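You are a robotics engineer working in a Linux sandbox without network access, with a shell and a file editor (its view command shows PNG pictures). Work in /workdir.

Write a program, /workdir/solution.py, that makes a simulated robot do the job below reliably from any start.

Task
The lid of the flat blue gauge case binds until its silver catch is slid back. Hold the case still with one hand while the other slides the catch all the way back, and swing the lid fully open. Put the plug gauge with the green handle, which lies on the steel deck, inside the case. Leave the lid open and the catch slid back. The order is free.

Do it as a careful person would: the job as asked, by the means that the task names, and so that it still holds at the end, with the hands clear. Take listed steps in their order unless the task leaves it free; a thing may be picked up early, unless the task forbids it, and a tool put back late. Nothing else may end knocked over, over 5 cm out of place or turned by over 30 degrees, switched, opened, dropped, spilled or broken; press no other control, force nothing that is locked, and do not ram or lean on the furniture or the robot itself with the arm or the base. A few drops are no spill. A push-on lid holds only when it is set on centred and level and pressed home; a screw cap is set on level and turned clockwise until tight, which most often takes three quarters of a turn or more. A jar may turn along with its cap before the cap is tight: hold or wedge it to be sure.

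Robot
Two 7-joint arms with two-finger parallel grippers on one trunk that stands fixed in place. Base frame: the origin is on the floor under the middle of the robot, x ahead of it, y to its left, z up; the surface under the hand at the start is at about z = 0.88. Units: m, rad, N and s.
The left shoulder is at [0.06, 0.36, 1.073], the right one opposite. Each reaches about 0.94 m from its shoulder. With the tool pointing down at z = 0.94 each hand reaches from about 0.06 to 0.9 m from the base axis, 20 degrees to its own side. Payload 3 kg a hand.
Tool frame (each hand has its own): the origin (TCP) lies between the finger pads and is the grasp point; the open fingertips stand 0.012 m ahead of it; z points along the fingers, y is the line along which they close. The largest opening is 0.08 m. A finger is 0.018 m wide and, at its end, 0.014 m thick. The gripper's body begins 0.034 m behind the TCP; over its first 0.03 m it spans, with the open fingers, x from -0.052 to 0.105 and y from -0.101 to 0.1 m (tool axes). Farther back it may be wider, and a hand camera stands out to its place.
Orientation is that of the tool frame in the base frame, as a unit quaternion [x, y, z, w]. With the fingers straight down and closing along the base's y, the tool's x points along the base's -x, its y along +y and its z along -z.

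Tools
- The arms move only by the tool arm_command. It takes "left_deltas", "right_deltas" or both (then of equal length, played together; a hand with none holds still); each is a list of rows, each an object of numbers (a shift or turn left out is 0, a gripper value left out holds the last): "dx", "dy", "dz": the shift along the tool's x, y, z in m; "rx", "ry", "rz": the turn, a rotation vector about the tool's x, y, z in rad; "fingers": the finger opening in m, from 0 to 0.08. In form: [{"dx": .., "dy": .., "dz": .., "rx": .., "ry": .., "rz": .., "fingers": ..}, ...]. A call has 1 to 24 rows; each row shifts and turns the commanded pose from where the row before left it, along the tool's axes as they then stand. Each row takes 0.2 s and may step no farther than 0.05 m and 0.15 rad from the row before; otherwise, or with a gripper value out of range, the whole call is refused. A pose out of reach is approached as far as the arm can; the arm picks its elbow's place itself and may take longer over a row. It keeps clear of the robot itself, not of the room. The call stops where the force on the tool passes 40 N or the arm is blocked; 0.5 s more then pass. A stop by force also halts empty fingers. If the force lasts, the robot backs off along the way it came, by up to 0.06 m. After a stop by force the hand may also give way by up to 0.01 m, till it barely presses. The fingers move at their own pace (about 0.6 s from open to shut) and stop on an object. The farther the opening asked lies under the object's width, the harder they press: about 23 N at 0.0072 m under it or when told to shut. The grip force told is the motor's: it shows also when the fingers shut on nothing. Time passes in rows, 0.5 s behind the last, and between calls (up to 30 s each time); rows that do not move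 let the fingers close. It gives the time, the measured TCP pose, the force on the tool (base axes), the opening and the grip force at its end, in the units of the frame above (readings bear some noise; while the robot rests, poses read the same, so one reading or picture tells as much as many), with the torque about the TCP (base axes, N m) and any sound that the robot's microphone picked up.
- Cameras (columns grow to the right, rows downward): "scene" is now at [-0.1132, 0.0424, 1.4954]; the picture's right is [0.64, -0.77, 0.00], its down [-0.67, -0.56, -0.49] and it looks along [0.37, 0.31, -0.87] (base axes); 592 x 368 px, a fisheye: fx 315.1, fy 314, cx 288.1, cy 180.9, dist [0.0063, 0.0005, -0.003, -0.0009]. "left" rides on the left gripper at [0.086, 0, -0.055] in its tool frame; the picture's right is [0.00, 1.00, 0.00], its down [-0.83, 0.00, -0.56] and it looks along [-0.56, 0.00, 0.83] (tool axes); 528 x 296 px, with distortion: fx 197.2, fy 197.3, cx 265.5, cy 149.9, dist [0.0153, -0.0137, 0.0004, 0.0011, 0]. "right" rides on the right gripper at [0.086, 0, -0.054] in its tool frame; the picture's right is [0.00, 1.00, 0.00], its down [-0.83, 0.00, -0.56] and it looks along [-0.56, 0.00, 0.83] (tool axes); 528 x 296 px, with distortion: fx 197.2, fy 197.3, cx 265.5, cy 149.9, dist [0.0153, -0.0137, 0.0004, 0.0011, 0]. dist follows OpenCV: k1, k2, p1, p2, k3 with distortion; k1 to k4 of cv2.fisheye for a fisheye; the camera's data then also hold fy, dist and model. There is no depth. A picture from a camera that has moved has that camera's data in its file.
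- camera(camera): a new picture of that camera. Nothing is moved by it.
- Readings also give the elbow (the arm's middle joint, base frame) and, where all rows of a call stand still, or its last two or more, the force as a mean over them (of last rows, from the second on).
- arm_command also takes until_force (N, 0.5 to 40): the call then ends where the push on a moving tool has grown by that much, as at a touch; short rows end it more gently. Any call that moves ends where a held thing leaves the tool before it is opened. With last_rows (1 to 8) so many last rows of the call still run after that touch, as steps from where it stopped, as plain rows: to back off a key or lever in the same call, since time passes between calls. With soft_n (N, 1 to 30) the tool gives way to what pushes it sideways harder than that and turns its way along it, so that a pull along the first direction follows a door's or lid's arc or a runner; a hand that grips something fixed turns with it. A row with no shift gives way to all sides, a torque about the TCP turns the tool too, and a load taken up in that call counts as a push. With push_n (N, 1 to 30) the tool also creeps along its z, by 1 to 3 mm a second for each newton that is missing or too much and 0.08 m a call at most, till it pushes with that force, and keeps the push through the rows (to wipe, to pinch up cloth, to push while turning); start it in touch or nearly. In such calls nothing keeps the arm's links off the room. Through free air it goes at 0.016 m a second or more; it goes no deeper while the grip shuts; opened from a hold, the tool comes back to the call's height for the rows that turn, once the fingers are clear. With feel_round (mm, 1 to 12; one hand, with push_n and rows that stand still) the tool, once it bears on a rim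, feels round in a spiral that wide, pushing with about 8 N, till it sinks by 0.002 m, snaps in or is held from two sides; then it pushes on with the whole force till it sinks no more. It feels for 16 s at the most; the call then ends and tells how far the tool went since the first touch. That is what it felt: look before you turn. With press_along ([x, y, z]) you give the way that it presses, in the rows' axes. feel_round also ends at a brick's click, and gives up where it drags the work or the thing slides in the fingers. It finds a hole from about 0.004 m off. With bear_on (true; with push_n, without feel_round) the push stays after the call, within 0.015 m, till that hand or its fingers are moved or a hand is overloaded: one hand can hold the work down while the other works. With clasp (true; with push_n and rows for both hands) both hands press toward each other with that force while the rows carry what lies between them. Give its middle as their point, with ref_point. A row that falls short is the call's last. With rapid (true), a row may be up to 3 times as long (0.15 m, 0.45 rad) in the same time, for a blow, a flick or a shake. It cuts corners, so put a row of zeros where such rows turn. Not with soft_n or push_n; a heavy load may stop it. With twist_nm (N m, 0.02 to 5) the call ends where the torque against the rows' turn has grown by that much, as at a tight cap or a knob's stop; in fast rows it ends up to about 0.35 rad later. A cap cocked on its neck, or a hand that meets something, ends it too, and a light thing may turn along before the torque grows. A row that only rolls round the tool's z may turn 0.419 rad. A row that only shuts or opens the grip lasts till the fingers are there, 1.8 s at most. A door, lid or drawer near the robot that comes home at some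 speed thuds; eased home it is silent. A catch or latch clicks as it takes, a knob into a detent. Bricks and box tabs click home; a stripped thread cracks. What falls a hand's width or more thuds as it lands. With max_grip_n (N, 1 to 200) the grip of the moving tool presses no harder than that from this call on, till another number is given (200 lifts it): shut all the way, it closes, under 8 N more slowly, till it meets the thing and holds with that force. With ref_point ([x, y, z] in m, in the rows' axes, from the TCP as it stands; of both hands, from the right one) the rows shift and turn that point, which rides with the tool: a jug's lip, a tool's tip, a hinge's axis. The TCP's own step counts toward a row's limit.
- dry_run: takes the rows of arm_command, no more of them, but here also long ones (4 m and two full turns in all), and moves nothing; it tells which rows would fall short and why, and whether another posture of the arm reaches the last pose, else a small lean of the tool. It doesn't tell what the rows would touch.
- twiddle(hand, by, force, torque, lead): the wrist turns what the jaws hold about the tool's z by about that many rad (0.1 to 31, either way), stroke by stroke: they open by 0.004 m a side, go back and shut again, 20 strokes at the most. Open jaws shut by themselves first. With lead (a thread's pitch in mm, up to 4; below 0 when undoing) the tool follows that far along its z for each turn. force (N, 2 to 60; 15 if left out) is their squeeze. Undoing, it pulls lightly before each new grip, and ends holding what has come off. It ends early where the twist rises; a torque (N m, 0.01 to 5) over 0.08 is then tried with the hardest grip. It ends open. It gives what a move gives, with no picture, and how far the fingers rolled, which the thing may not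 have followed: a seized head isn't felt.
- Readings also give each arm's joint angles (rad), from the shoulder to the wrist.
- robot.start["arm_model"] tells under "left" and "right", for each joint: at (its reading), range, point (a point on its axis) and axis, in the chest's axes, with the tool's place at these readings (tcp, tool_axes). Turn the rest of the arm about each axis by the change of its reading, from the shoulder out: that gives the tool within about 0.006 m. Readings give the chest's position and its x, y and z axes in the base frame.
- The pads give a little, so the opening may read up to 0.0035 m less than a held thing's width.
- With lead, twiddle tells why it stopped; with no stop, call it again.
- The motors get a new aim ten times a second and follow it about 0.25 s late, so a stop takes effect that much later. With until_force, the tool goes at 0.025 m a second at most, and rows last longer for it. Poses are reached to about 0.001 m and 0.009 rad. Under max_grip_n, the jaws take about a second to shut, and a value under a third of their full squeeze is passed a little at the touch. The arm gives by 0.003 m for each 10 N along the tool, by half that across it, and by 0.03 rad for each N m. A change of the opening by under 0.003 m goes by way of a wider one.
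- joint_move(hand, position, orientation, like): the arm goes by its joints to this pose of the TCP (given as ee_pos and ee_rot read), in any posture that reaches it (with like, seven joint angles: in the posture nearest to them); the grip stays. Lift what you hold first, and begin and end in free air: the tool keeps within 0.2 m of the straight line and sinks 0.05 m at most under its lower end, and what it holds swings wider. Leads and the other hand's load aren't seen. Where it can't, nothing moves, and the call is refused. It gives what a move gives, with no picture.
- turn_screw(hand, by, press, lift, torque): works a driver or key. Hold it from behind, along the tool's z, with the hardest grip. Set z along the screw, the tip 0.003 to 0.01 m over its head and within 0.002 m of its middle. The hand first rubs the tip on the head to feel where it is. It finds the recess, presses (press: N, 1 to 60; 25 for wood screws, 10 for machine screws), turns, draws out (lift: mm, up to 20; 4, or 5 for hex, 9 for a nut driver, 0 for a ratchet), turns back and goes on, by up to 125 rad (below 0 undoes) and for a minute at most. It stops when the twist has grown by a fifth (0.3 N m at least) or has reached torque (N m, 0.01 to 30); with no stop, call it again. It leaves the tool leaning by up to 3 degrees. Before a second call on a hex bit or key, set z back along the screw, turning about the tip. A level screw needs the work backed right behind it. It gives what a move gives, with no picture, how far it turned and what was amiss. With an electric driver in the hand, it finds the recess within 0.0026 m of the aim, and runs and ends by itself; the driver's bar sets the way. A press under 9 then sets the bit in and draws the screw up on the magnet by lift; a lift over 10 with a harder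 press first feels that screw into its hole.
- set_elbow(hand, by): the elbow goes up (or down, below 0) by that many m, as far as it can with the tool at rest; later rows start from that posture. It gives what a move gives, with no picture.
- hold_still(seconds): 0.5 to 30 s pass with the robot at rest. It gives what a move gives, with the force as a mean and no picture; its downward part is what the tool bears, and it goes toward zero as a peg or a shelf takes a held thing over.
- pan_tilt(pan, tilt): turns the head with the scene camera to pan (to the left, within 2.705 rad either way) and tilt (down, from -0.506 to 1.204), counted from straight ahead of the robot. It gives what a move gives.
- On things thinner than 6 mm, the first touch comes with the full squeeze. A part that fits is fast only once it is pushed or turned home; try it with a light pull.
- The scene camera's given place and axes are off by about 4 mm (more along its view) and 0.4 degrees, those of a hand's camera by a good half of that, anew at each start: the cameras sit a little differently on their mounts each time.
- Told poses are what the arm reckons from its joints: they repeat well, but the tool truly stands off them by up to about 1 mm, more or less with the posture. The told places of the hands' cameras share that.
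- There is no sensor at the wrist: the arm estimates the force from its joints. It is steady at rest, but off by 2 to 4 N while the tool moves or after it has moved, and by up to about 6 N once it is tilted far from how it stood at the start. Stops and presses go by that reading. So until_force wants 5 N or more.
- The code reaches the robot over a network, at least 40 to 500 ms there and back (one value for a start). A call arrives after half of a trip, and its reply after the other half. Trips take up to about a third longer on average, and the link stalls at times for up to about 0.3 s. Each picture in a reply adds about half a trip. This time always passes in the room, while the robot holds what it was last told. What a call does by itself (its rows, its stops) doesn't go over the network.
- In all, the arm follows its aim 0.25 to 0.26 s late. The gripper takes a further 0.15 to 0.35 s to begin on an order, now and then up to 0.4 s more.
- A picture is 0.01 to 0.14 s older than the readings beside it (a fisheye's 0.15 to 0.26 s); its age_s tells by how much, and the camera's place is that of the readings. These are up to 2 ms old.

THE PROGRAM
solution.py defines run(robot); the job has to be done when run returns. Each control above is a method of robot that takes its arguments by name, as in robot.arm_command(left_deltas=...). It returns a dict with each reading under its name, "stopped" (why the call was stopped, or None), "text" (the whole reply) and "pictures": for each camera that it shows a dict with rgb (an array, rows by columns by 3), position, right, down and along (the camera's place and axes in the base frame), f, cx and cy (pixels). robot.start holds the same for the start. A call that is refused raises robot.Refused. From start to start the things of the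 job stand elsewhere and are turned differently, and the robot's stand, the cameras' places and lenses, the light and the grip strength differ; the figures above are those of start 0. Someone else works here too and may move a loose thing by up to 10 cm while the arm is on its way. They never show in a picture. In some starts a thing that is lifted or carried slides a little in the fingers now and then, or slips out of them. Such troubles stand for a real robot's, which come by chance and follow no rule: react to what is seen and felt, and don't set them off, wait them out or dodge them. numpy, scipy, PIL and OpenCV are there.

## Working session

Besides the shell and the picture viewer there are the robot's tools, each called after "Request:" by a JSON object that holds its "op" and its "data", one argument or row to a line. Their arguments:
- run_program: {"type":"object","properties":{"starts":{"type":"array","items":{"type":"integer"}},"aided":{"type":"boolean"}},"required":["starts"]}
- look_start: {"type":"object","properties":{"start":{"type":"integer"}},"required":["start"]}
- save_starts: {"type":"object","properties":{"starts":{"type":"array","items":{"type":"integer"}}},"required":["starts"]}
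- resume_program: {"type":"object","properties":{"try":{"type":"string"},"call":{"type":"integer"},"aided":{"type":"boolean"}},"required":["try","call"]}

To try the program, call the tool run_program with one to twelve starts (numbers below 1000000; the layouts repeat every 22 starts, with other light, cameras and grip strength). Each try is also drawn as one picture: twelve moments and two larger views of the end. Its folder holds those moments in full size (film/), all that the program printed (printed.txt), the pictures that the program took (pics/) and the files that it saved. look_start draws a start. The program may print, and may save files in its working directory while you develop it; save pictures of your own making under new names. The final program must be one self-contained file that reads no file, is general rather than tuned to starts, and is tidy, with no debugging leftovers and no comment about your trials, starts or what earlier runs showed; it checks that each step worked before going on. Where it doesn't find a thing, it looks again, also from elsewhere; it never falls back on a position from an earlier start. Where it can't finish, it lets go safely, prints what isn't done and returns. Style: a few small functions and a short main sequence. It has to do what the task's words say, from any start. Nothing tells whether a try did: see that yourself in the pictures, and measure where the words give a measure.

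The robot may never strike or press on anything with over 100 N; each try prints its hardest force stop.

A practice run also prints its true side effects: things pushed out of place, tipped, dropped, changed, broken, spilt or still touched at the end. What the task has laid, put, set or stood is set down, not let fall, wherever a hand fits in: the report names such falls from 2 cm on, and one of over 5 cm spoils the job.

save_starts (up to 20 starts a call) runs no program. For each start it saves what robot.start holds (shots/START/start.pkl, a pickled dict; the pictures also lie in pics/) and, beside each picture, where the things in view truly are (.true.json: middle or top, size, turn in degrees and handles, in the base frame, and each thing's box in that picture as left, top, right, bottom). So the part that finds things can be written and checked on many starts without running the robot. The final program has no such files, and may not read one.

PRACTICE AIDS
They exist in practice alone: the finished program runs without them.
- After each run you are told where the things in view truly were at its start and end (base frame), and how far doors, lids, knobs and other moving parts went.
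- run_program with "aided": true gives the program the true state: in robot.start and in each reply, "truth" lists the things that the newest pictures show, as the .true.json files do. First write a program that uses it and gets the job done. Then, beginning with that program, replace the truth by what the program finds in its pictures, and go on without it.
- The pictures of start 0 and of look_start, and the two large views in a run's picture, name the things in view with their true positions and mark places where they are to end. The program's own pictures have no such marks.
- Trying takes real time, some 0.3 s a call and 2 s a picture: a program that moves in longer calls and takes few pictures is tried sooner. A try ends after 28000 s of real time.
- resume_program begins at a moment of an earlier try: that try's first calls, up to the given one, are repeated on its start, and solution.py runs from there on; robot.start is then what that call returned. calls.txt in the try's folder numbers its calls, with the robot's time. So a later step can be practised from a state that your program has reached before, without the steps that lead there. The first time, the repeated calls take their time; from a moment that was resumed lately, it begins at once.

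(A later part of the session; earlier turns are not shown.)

View /workdir/runs/039_start203/film.png

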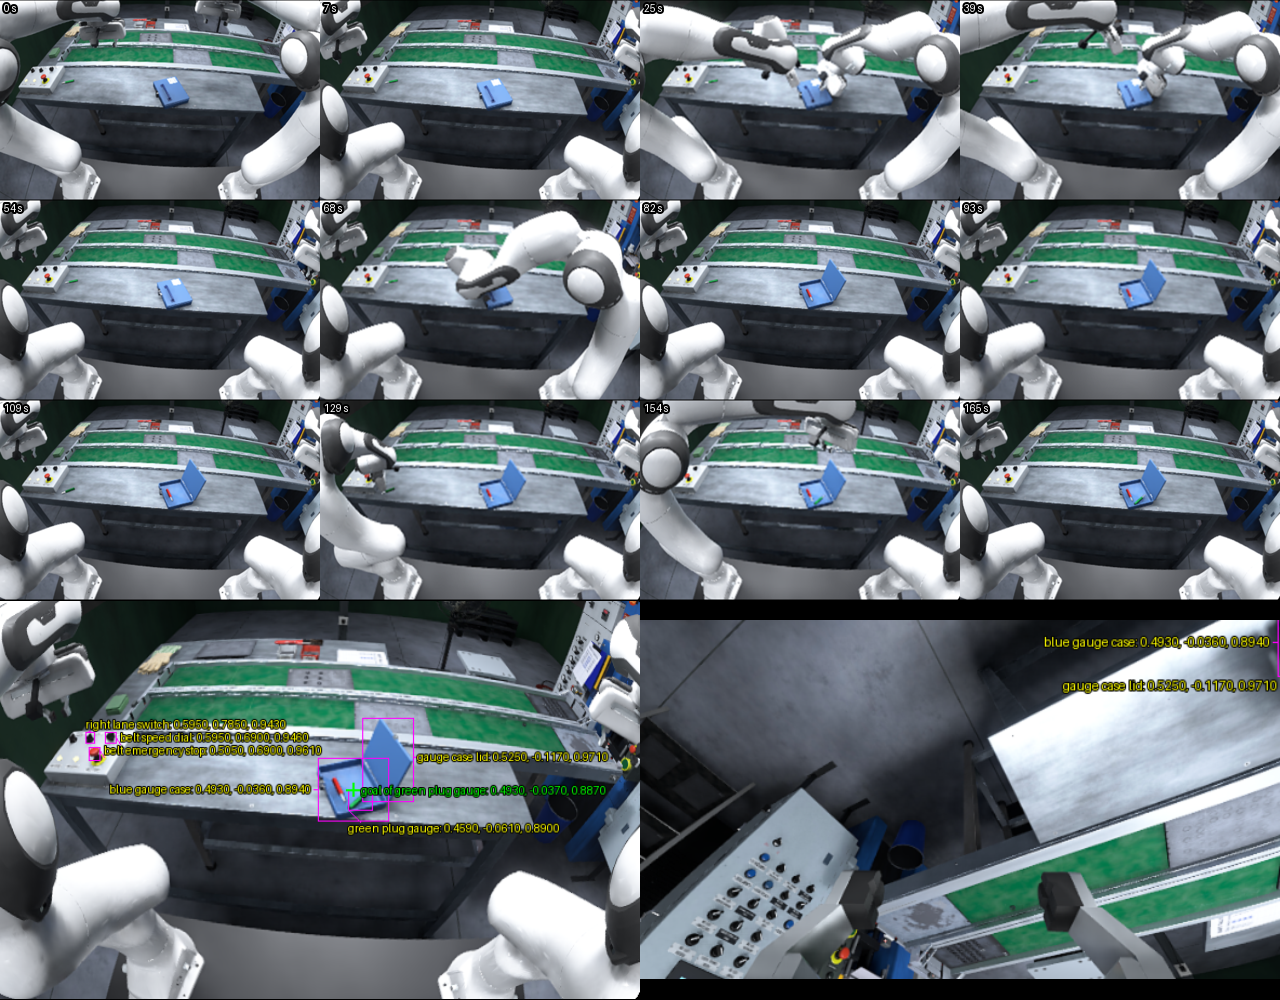

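Request:
{"op": "run_program", "data": {
  "starts": [212,213,214,215,216,217,218,219,220,221,222,223]
}}

```text
start 212: the program ran to its end; ended at 127 s after 69 calls; force stops 0; side effects: none; picture: runs/040_start212/film.png
truly, at the start (base frame, m): blue gauge case middle [0.446, -0.189, 0.894], turned 84.0 degrees; gauge case catch middle [0.453, -0.12, 0.905], slid to 0.0 (shut 0.0, open 0.022); gauge case lid middle [0.445, -0.188, 0.913], turned to -0.0 degrees (shut 0.0, open 105.0); green plug gauge middle [0.472, 0.279, 0.887], turned -165.0 degrees
truly, at the end (base frame, m): blue gauge case middle [0.448, -0.195, 0.894], turned 83.0 degrees; gauge case catch middle [0.478, -0.128, 0.905], slid to 0.022 (shut 0.0, open 0.022); gauge case lid middle [0.438, -0.281, 0.971], turned to 105.0 degrees (shut 0.0, open 105.0); green plug gauge middle [0.411, -0.198, 0.89], turned -155.0 degrees; belt emergency stop middle [0.405, 0.64, 0.961], slid to 0.0 (shut 0.0, open 0.008); belt speed dial middle [0.495, 0.64, 0.946], turned to 0.0 degrees (shut -90.0, open 90.0); right lane switch middle [0.495, 0.735, 0.943], turned to 0.0 degrees (shut -45.0, open 45.0); left lane switch middle [0.495, 0.815, 0.943], turned to 0.0 degrees (shut -45.0, open 45.0)
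truly, parts that move: gauge case catch slides from 0 (shut) to 22 (open) mm: 0 at the start, 0 to 22 on the way, 22 at the end; gauge case lid turns from 0 (shut) to 105 (open) degrees: -0 at the start, -0 to 105 on the way, 105 at the end; belt emergency stop slides from 0 (shut) to 8 (open) mm: 0 at the start, 0 to 0 on the way, 0 at the end; belt speed dial turns from -90 (shut) to 90 (open) degrees: 0 at the start, 0 to 0 on the way, 0 at the end; right lane switch turns from -45 (shut) to 45 (open) degrees: 0 at the start, 0 to 0 on the way, 0 at the end; left lane switch turns from -45 (shut) to 45 (open) degrees: 0 at the start, 0 to 0 on the way, 0 at the end
Done.

start 213: the program ran to its end; ended at 140 s after 69 calls; force stops 0; side effects: none; picture: runs/040_start213/film.png
truly, at the start (base frame, m): blue gauge case middle [0.515, -0.318, 0.894], turned -154.0 degrees; gauge case catch middle [0.452, -0.348, 0.905], slid to 0.0 (shut 0.0, open 0.022); gauge case lid middle [0.514, -0.319, 0.913], turned to -0.0 degrees (shut 0.0, open 105.0); green plug gauge middle [0.5, 0.216, 0.887], turned -62.0 degrees
truly, at the end (base frame, m): blue gauge case middle [0.519, -0.313, 0.894], turned -157.0 degrees; gauge case catch middle [0.446, -0.32, 0.905], slid to 0.022 (shut 0.0, open 0.022); gauge case lid middle [0.599, -0.28, 0.971], turned to 104.9 degrees (shut 0.0, open 105.0); green plug gauge middle [0.505, -0.271, 0.89], turned 82.0 degrees; belt emergency stop middle [0.455, 0.64, 0.961], slid to 0.0 (shut 0.0, open 0.008); belt speed dial middle [0.545, 0.64, 0.946], turned to 0.0 degrees (shut -90.0, open 90.0); right lane switch middle [0.545, 0.735, 0.943], turned to 0.0 degrees (shut -45.0, open 45.0); red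 plug gauge middle [0.494, -0.324, 0.89], turned -157.0 degrees; left lane switch middle [0.545, 0.815, 0.943], turned to 0.0 degrees (shut -45.0, open 45.0)
truly, parts that move: gauge case catch slides from 0 (shut) to 22 (open) mm: 0 at the start, 0 to 22 on the way, 22 at the end; gauge case lid turns from 0 (shut) to 105 (open) degrees: -0 at the start, -0 to 104.9 on the way, 104.9 at the end; belt emergency stop slides from 0 (shut) to 8 (open) mm: 0 at the start, 0 to 0 on the way, 0 at the end; belt speed dial turns from -90 (shut) to 90 (open) degrees: 0 at the start, 0 to 0 on the way, 0 at the end; right lane switch turns from -45 (shut) to 45 (open) degrees: 0 at the start, 0 to 0 on the way, 0 at the end; left lane switch turns from -45 (shut) to 45 (open) degrees: 0 at the start, 0 to 0 on the way, 0 at the end
Done.

start 214: the program ran to its end; ended at 171 s after 98 calls; force stops 0; side effects: none; picture: runs/040_start214/film.png
truly, at the start (base frame, m): blue gauge case middle [0.479, -0.051, 0.894], turned 23.0 degrees; gauge case catch middle [0.543, -0.023, 0.905], slid to 0.0 (shut 0.0, open 0.022); gauge case lid middle [0.48, -0.05, 0.913], turned to -0.0 degrees (shut 0.0, open 105.0); green plug gauge middle [0.537, 0.216, 0.887], turned 172.0 degrees; empty graphite tray middle [0.718, -0.12, 0.883], turned -180.0 degrees
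truly, at the end (base frame, m): blue gauge case middle [0.475, -0.055, 0.894], turned 22.0 degrees; gauge case catch middle [0.548, -0.05, 0.905], slid to 0.022 (shut 0.0, open 0.022); gauge case lid middle [0.394, -0.086, 0.971], turned to 105.0 degrees (shut 0.0, open 105.0); green plug gauge middle [0.456, -0.024, 0.89], turned 143.0 degrees; belt emergency stop middle [0.405, 0.74, 0.961], slid to 0.0 (shut 0.0, open 0.008); belt speed dial middle [0.495, 0.74, 0.946], turned to 0.0 degrees (shut -90.0, open 90.0); right lane switch middle [0.495, 0.835, 0.943], turned to 0.0 degrees (shut -45.0, open 45.0)
truly, parts that move: gauge case catch slides from 0 (shut) to 22 (open) mm: 0 at the start, 0 to 22 on the way, 22 at the end; gauge case lid turns from 0 (shut) to 105 (open) degrees: -0 at the start, -0 to 105 on the way, 105 at the end; belt emergency stop slides from 0 (shut) to 8 (open) mm: 0 at the start, 0 to 0 on the way, 0 at the end; belt speed dial turns from -90 (shut) to 90 (open) degrees: 0 at the start, 0 to 0 on the way, 0 at the end; right lane switch turns from -45 (shut) to 45 (open) degrees: 0 at the start, 0 to 0 on the way, 0 at the end
stow_gauge: the gauge has moved
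stow_gauge: the gauge lay in a tight spot
Done.

start 215: the program ran to its end; ended at 161 s after 86 calls; force stops 0; side effects: none; picture: runs/040_start215/film.png
truly, at the start (base frame, m): blue gauge case middle [0.455, -0.123, 0.894], turned -158.0 degrees; gauge case catch middle [0.39, -0.149, 0.905], slid to 0.0 (shut 0.0, open 0.022); gauge case lid middle [0.454, -0.125, 0.913], turned to -0.0 degrees (shut 0.0, open 105.0); green plug gauge middle [0.49, 0.192, 0.887], turned 44.0 degrees
truly, at the end (base frame, m): blue gauge case middle [0.462, -0.12, 0.894], turned -160.0 degrees; gauge case catch middle [0.389, -0.124, 0.905], slid to 0.022 (shut 0.0, open 0.022); gauge case lid middle [0.543, -0.091, 0.971], turned to 105.0 degrees (shut 0.0, open 105.0); green plug gauge middle [0.458, -0.081, 0.89], turned -100.0 degrees; belt emergency stop middle [0.455, 0.64, 0.961], slid to 0.0 (shut 0.0, open 0.008); belt speed dial middle [0.545, 0.64, 0.946], turned to 0.0 degrees (shut -90.0, open 90.0); right lane switch middle [0.545, 0.735, 0.943], turned to 0.0 degrees (shut -45.0, open 45.0); left lane switch middle [0.545, 0.815, 0.943], turned to 0.0 degrees (shut -45.0, open 45.0)
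truly, parts that move: gauge case catch slides from 0 (shut) to 22 (open) mm: 0 at the start, 0 to 22 on the way, 22 at the end; gauge case lid turns from 0 (shut) to 105 (open) degrees: -0 at the start, -0 to 105 on the way, 105 at the end; belt emergency stop slides from 0 (shut) to 8 (open) mm: 0 at the start, 0 to 0 on the way, 0 at the end; belt speed dial turns from -90 (shut) to 90 (open) degrees: 0 at the start, 0 to 0 on the way, 0 at the end; right lane switch turns from -45 (shut) to 45 (open) degrees: 0 at the start, 0 to 0 on the way, 0 at the end; left lane switch turns from -45 (shut) to 45 (open) degrees: 0 at the start, 0 to 0 on the way, 0 at the end
stow_gauge: stopped in row 15 (left hand): the held thing left the tool; the commanded pose is now the measured one
Done.

start 216: the program ran to its end; ended at 167 s after 99 calls; force stops 0; side effects: none; picture: runs/040_start216/film.png
truly, at the start (base frame, m): blue gauge case middle [0.451, -0.104, 0.894], turned 83.0 degrees; gauge case catch middle [0.46, -0.035, 0.905], slid to 0.0 (shut 0.0, open 0.022); gauge case lid middle [0.45, -0.103, 0.913], turned to -0.0 degrees (shut 0.0, open 105.0); green plug gauge middle [0.49, 0.044, 0.887], turned 54.0 degrees; empty graphite tray middle [0.718, -0.17, 0.883], turned -180.0 degrees
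truly, at the end (base frame, m): blue gauge case middle [0.452, -0.113, 0.894], turned 82.0 degrees; gauge case catch middle [0.484, -0.047, 0.905], slid to 0.022 (shut 0.0, open 0.022); gauge case lid middle [0.439, -0.198, 0.971], turned to 105.0 degrees (shut 0.0, open 105.0); green plug gauge middle [0.412, -0.123, 0.89], turned -158.0 degrees; belt emergency stop middle [0.405, 0.69, 0.961], slid to 0.0 (shut 0.0, open 0.008); belt speed dial middle [0.495, 0.69, 0.946], turned to 0.0 degrees (shut -90.0, open 90.0); right lane switch middle [0.495, 0.785, 0.943], turned to 0.0 degrees (shut -45.0, open 45.0); left lane switch middle [0.495, 0.865, 0.943], turned to 0.0 degrees (shut -45.0, open 45.0)
truly, parts that move: gauge case catch slides from 0 (shut) to 22 (open) mm: 0 at the start, 0 to 22 on the way, 22 at the end; gauge case lid turns from 0 (shut) to 105 (open) degrees: -0 at the start, -0 to 105 on the way, 105 at the end; belt emergency stop slides from 0 (shut) to 8 (open) mm: 0 at the start, 0 to 0 on the way, 0 at the end; belt speed dial turns from -90 (shut) to 90 (open) degrees: 0 at the start, 0 to 0 on the way, 0 at the end; right lane switch turns from -45 (shut) to 45 (open) degrees: 0 at the start, 0 to 0 on the way, 0 at the end; left lane switch turns from -45 (shut) to 45 (open) degrees: 0 at the start, 0 to 0 on the way, 0 at the end
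stow_gauge: the gauge has moved
stow_gauge: stopped in row 11 (left hand): the held thing left the tool; the commanded pose is now the measured one
Done.

start 217: the program ran to its end; ended at 118 s after 68 calls; force stops 0; side effects: none; picture: runs/040_start217/film.png
truly, at the start (base frame, m): blue gauge case middle [0.415, -0.223, 0.894], turned -4.0 degrees; gauge case catch middle [0.485, -0.228, 0.905], slid to 0.0 (shut 0.0, open 0.022); gauge case lid middle [0.416, -0.222, 0.913], turned to -0.0 degrees (shut 0.0, open 105.0); green plug gauge middle [0.417, 0.256, 0.887], turned 9.0 degrees; empty graphite tray middle [0.768, -0.22, 0.883], turned -180.0 degrees
truly, at the end (base frame, m): blue gauge case middle [0.402, -0.224, 0.894], turned -5.0 degrees; gauge case catch middle [0.469, -0.253, 0.905], slid to 0.022 (shut 0.0, open 0.022); gauge case lid middle [0.316, -0.215, 0.971], turned to 105.0 degrees (shut 0.0, open 105.0); green plug gauge middle [0.396, -0.179, 0.89], turned -65.0 degrees; belt emergency stop middle [0.455, 0.64, 0.961], slid to 0.0 (shut 0.0, open 0.008); belt speed dial middle [0.545, 0.64, 0.946], turned to 0.0 degrees (shut -90.0, open 90.0); right lane switch middle [0.545, 0.735, 0.943], turned to 0.0 degrees (shut -45.0, open 45.0); left lane switch middle [0.545, 0.815, 0.943], turned to 0.0 degrees (shut -45.0, open 45.0)
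truly, parts that move: gauge case catch slides from 0 (shut) to 22 (open) mm: 0 at the start, 0 to 22 on the way, 22 at the end; gauge case lid turns from 0 (shut) to 105 (open) degrees: -0 at the start, -0 to 105 on the way, 105 at the end; belt emergency stop slides from 0 (shut) to 8 (open) mm: 0 at the start, 0 to 0 on the way, 0 at the end; belt speed dial turns from -90 (shut) to 90 (open) degrees: 0 at the start, 0 to 0 on the way, 0 at the end; right lane switch turns from -45 (shut) to 45 (open) degrees: 0 at the start, 0 to 0 on the way, 0 at the end; left lane switch turns from -45 (shut) to 45 (open) degrees: 0 at the start, 0 to 0 on the way, 0 at the end
Done.

start 218: the program ran to its end; ended at 122 s after 68 calls; force stops 0; side effects: none; picture: runs/040_start218/film.png
truly, at the start (base frame, m): blue gauge case middle [0.444, -0.129, 0.894], turned 178.0 degrees; gauge case catch middle [0.374, -0.126, 0.905], slid to 0.0 (shut 0.0, open 0.022); gauge case lid middle [0.443, -0.13, 0.913], turned to -0.0 degrees (shut 0.0, open 105.0); green plug gauge middle [0.47, 0.136, 0.887], turned -138.0 degrees; empty graphite tray middle [0.718, -0.22, 0.883], turned -180.0 degrees
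truly, at the end (base frame, m): blue gauge case middle [0.453, -0.127, 0.894], turned 175.0 degrees; gauge case catch middle [0.385, -0.099, 0.905], slid to 0.022 (shut 0.0, open 0.022); gauge case lid middle [0.539, -0.134, 0.971], turned to 104.6 degrees (shut 0.0, open 105.0); green plug gauge middle [0.466, -0.085, 0.89], turned -127.0 degrees; belt emergency stop middle [0.405, 0.64, 0.961], slid to 0.0 (shut 0.0, open 0.008); belt speed dial middle [0.495, 0.64, 0.946], turned to 0.0 degrees (shut -90.0, open 90.0); right lane switch middle [0.495, 0.735, 0.943], turned to 0.0 degrees (shut -45.0, open 45.0); left lane switch middle [0.495, 0.815, 0.943], turned to 0.0 degrees (shut -45.0, open 45.0)
truly, parts that move: gauge case catch slides from 0 (shut) to 22 (open) mm: 0 at the start, 0 to 22 on the way, 22 at the end; gauge case lid turns from 0 (shut) to 105 (open) degrees: -0 at the start, -0 to 104.6 on the way, 104.6 at the end; belt emergency stop slides from 0 (shut) to 8 (open) mm: 0 at the start, 0 to 0 on the way, 0 at the end; belt speed dial turns from -90 (shut) to 90 (open) degrees: 0 at the start, 0 to 0 on the way, 0 at the end; right lane switch turns from -45 (shut) to 45 (open) degrees: 0 at the start, 0 to 0 on the way, 0 at the end; left lane switch turns from -45 (shut) to 45 (open) degrees: 0 at the start, 0 to 0 on the way, 0 at the end
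Done.

start 219: the program ran to its end; ended at 137 s after 68 calls; force stops 0; side effects: none; picture: runs/040_start219/film.png
truly, at the start (base frame, m): blue gauge case middle [0.535, -0.328, 0.894], turned 82.0 degrees; gauge case catch middle [0.544, -0.259, 0.905], slid to 0.0 (shut 0.0, open 0.022); gauge case lid middle [0.535, -0.327, 0.913], turned to -0.0 degrees (shut 0.0, open 105.0); green plug gauge middle [0.478, 0.025, 0.887], turned -170.0 degrees
truly, at the end (base frame, m): blue gauge case middle [0.537, -0.338, 0.894], turned 80.0 degrees; gauge case catch middle [0.57, -0.273, 0.905], slid to 0.022 (shut 0.0, open 0.022); gauge case lid middle [0.521, -0.422, 0.972], turned to 104.4 degrees (shut 0.0, open 105.0); green plug gauge middle [0.496, -0.34, 0.89], turned 21.0 degrees; belt emergency stop middle [0.455, 0.69, 0.961], slid to 0.0 (shut 0.0, open 0.008); belt speed dial middle [0.545, 0.69, 0.946], turned to 0.0 degrees (shut -90.0, open 90.0); right lane switch middle [0.545, 0.785, 0.943], turned to 0.0 degrees (shut -45.0, open 45.0)
truly, parts that move: gauge case catch slides from 0 (shut) to 22 (open) mm: 0 at the start, 0 to 22 on the way, 22 at the end; gauge case lid turns from 0 (shut) to 105 (open) degrees: -0 at the start, -0 to 104.4 on the way, 104.4 at the end; belt emergency stop slides from 0 (shut) to 8 (open) mm: 0 at the start, 0 to 0 on the way, 0 at the end; belt speed dial turns from -90 (shut) to 90 (open) degrees: 0 at the start, 0 to 0 on the way, 0 at the end; right lane switch turns from -45 (shut) to 45 (open) degrees: 0 at the start, 0 to 0 on the way, 0 at the end
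Done.

start 220: the program ran to its end; ended at 142 s after 69 calls; force stops 0; side effects: none; picture: runs/040_start220/film.png
truly, at the start (base frame, m): blue gauge case middle [0.465, 0.109, 0.894], turned -106.0 degrees; gauge case catch middle [0.446, 0.042, 0.905], slid to 0.0 (shut 0.0, open 0.022); gauge case lid middle [0.465, 0.108, 0.913], turned to -0.0 degrees (shut 0.0, open 105.0); green plug gauge middle [0.534, 0.398, 0.887], turned 35.0 degrees; belt emergency stop middle [0.455, 0.69, 0.961], slid to 0.0 (shut 0.0, open 0.008); belt speed dial middle [0.545, 0.69, 0.946], turned to 0.0 degrees (shut -90.0, open 90.0); right lane switch middle [0.545, 0.785, 0.943], turned to 0.0 degrees (shut -45.0, open 45.0); empty graphite tray middle [0.768, -0.17, 0.883], turned -180.0 degrees; left lane switch middle [0.545, 0.865, 0.943], turned to 0.0 degrees (shut -45.0, open 45.0)
truly, at the end (base frame, m): blue gauge case middle [0.467, 0.12, 0.894], turned -108.0 degrees; gauge case catch middle [0.424, 0.06, 0.905], slid to 0.022 (shut 0.0, open 0.022); gauge case lid middle [0.494, 0.201, 0.972], turned to 104.0 degrees (shut 0.0, open 105.0); green plug gauge middle [0.514, 0.117, 0.89], turned -167.0 degrees; belt emergency stop middle [0.455, 0.69, 0.961], slid to 0.0 (shut 0.0, open 0.008); belt speed dial middle [0.545, 0.69, 0.946], turned to 0.0 degrees (shut -90.0, open 90.0); right lane switch middle [0.545, 0.785, 0.943], turned to 0.0 degrees (shut -45.0, open 45.0)
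truly, parts that move: gauge case catch slides from 0 (shut) to 22 (open) mm: 0 at the start, 0 to 22 on the way, 22 at the end; gauge case lid turns from 0 (shut) to 105 (open) degrees: -0 at the start, -0 to 104 on the way, 104 at the end; belt emergency stop slides from 0 (shut) to 8 (open) mm: 0 at the start, 0 to 0 on the way, 0 at the end; belt speed dial turns from -90 (shut) to 90 (open) degrees: 0 at the start, 0 to 0 on the way, 0 at the end; right lane switch turns from -45 (shut) to 45 (open) degrees: 0 at the start, 0 to 0 on the way, 0 at the end; left lane switch turns from -45 (shut) to 45 (open) degrees: 0 at the start, 0 to 0 on the way, 0 at the end
Done.

start 221: the program ran to its end; ended at 169 s after 82 calls; force stops 0; side effects: none; picture: runs/040_start221/film.png
truly, at the start (base frame, m): blue gauge case middle [0.522, -0.135, 0.894], turned 8.0 degrees; gauge case catch middle [0.591, -0.126, 0.905], slid to 0.0 (shut 0.0, open 0.022); gauge case lid middle [0.523, -0.134, 0.913], turned to -0.0 degrees (shut 0.0, open 105.0); green plug gauge middle [0.619, 0.474, 0.887], turned -171.0 degrees; empty graphite tray middle [0.768, -0.12, 0.883], turned -180.0 degrees; pressed iron ring middle [0.96, 0.18, 0.888], turned -140.0 degrees
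truly, at the end (base frame, m): blue gauge case middle [0.508, -0.137, 0.894], turned 7.0 degrees; gauge case catch middle [0.58, -0.151, 0.905], slid to 0.022 (shut 0.0, open 0.022); gauge case lid middle [0.423, -0.147, 0.972], turned to 104.0 degrees (shut 0.0, open 105.0); green plug gauge middle [0.492, -0.099, 0.89], turned 129.0 degrees; belt emergency stop middle [0.455, 0.74, 0.961], slid to 0.0 (shut 0.0, open 0.008); belt speed dial middle [0.545, 0.74, 0.946], turned to 0.0 degrees (shut -90.0, open 90.0); right lane switch middle [0.545, 0.835, 0.943], turned to 0.0 degrees (shut -45.0, open 45.0)
truly, parts that move: gauge case catch slides from 0 (shut) to 22 (open) mm: 0 at the start, 0 to 22 on the way, 22 at the end; gauge case lid turns from 0 (shut) to 105 (open) degrees: -0 at the start, -0 to 104 on the way, 104 at the end; belt emergency stop slides from 0 (shut) to 8 (open) mm: 0 at the start, 0 to 0 on the way, 0 at the end; belt speed dial turns from -90 (shut) to 90 (open) degrees: 0 at the start, 0 to 0 on the way, 0 at the end; right lane switch turns from -45 (shut) to 45 (open) degrees: 0 at the start, 0 to 0 on the way, 0 at the end; left lane switch turns from -45 (shut) to 45 (open) degrees: 0 at the start, 0 to 0 on the way, 0 at the end
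free_gauge: the fingertips missed the gauge
Done.

start 222: the program ran to its end; ended at 142 s after 69 calls; force stops 0; side effects: none; picture: runs/040_start222/film.png
truly, at the start (base frame, m): blue gauge case middle [0.495, -0.184, 0.894], turned -165.0 degrees; gauge case catch middle [0.427, -0.202, 0.905], slid to 0.0 (shut 0.0, open 0.022); gauge case lid middle [0.494, -0.185, 0.913], turned to -0.0 degrees (shut 0.0, open 105.0); green plug gauge middle [0.609, 0.236, 0.887], turned 11.0 degrees
truly, at the end (base frame, m): blue gauge case middle [0.498, -0.183, 0.894], turned -167.0 degrees; gauge case catch middle [0.425, -0.177, 0.905], slid to 0.022 (shut 0.0, open 0.022); gauge case lid middle [0.582, -0.164, 0.971], turned to 105.0 degrees (shut 0.0, open 105.0); green plug gauge middle [0.498, -0.138, 0.89], turned 72.0 degrees; belt emergency stop middle [0.505, 0.64, 0.961], slid to 0.0 (shut 0.0, open 0.008); belt speed dial middle [0.595, 0.64, 0.946], turned to 0.0 degrees (shut -90.0, open 90.0); right lane switch middle [0.595, 0.735, 0.943], turned to 0.0 degrees (shut -45.0, open 45.0)
truly, parts that move: gauge case catch slides from 0 (shut) to 22 (open) mm: 0 at the start, 0 to 22 on the way, 22 at the end; gauge case lid turns from 0 (shut) to 105 (open) degrees: -0 at the start, -0 to 105 on the way, 105 at the end; belt emergency stop slides from 0 (shut) to 8 (open) mm: 0 at the start, 0 to 0 on the way, 0 at the end; belt speed dial turns from -90 (shut) to 90 (open) degrees: 0 at the start, 0 to 0 on the way, 0 at the end; right lane switch turns from -45 (shut) to 45 (open) degrees: 0 at the start, 0 to 0 on the way, 0 at the end
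Done.

start 223: the program ran to its end; ended at 119 s after 68 calls; force stops 0; side effects: none; picture: runs/040_start223/film.png
truly, at the start (base frame, m): blue gauge case middle [0.46, -0.063, 0.894], turned 101.0 degrees; gauge case catch middle [0.447, 0.005, 0.905], slid to 0.0 (shut 0.0, open 0.022); gauge case lid middle [0.459, -0.062, 0.913], turned to -0.0 degrees (shut 0.0, open 105.0); green plug gauge middle [0.484, 0.082, 0.887], turned 125.0 degrees; empty graphite tray middle [0.718, -0.22, 0.883], turned -180.0 degrees
truly, at the end (base frame, m): blue gauge case middle [0.464, -0.069, 0.894], turned 100.0 degrees; gauge case catch middle [0.475, 0.004, 0.905], slid to 0.022 (shut 0.0, open 0.022); gauge case lid middle [0.478, -0.154, 0.971], turned to 105.0 degrees (shut 0.0, open 105.0); green plug gauge middle [0.429, -0.086, 0.89], turned 40.0 degrees; belt emergency stop middle [0.405, 0.64, 0.961], slid to 0.0 (shut 0.0, open 0.008); belt speed dial middle [0.495, 0.64, 0.946], turned to 0.0 degrees (shut -90.0, open 90.0); right lane switch middle [0.495, 0.735, 0.943], turned to 0.0 degrees (shut -45.0, open 45.0); left lane switch middle [0.495, 0.815, 0.943], turned to 0.0 degrees (shut -45.0, open 45.0)
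truly, parts that move: gauge case catch slides from 0 (shut) to 22 (open) mm: 0 at the start, 0 to 22 on the way, 22 at the end; gauge case lid turns from 0 (shut) to 105 (open) degrees: -0 at the start, -0 to 105 on the way, 105 at the end; belt emergency stop slides from 0 (shut) to 8 (open) mm: 0 at the start, 0 to 0 on the way, 0 at the end; belt speed dial turns from -90 (shut) to 90 (open) degrees: 0 at the start, 0 to 0 on the way, 0 at the end; right lane switch turns from -45 (shut) to 45 (open) degrees: 0 at the start, 0 to 0 on the way, 0 at the end; left lane switch turns from -45 (shut) to 45 (open) degrees: 0 at the start, 0 to 0 on the way, 0 at the end
Done.
```

```bash
cd /workdir; mkdir -p pics; python3 - <<'E'
import glob, numpy as np, cv2
tiles=[]
for d in sorted(glob.glob('runs/039_*')+glob.glob('runs/040_*')):
    f=sorted(glob.glob(d+'/pics/*_left.png')+glob.glob(d+'/pics/*_right.png'), key=lambda s:int(s.split('/')[-1][:3]))[-1]
    im=cv2.imread(f); h,w=im.shape[:2]
    c=im[:int(h*0.75), w//2-110:w//2+110]
    c=cv2.resize(c,(264,264),interpolation=cv2.INTER_CUBIC)
    cv2.putText(c,d[-3:],(3,18),0,0.6,(0,255,255),2)
    tiles.append(c)
cv2.imwrite('pics/ends_039_040.png',np.vstack([np.hstack(tiles[i:i+6]) for i in range(0,24,6)]))
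E
cat runs/040_start221/calls.txt | sed -n 22,50p; ls runs/040_start221/pics | grep png
```

```text
22 41.6 s camera
23 43.2 s arm_command
24 45.0 s arm_command
25 47.3 s arm_command
26 50.0 s joint_move
27 54.8 s joint_move
28 56.0 s pan_tilt
29 56.2 s camera
30 62.3 s joint_move
31 62.6 s camera
32 65.6 s joint_move
33 66.7 s arm_command
34 71.9 s joint_move
35 74.0 s arm_command
36 77.6 s arm_command
37 78.9 s arm_command
38 80.3 s arm_command
39 82.0 s arm_command
40 87.1 s joint_move
41 88.4 s pan_tilt
42 88.7 s camera
43 91.5 s pan_tilt
44 91.8 s camera
45 94.7 s arm_command
46 98.2 s joint_move
47 98.5 s camera
48 99.9 s arm_command
49 100.2 s camera
50 101.3 s arm_command
000_left.png
000_right.png
000_scene.png
006_scene.png
010_left.png
012_left.png
020_right.png
027_right.png
037_scene.png
040_left.png
054_scene.png
056_scene.png
060_right.png
062_right.png
071_right.png
076_scene.png
078_left.png
083_left.png
086_left.png
102_left.png
```

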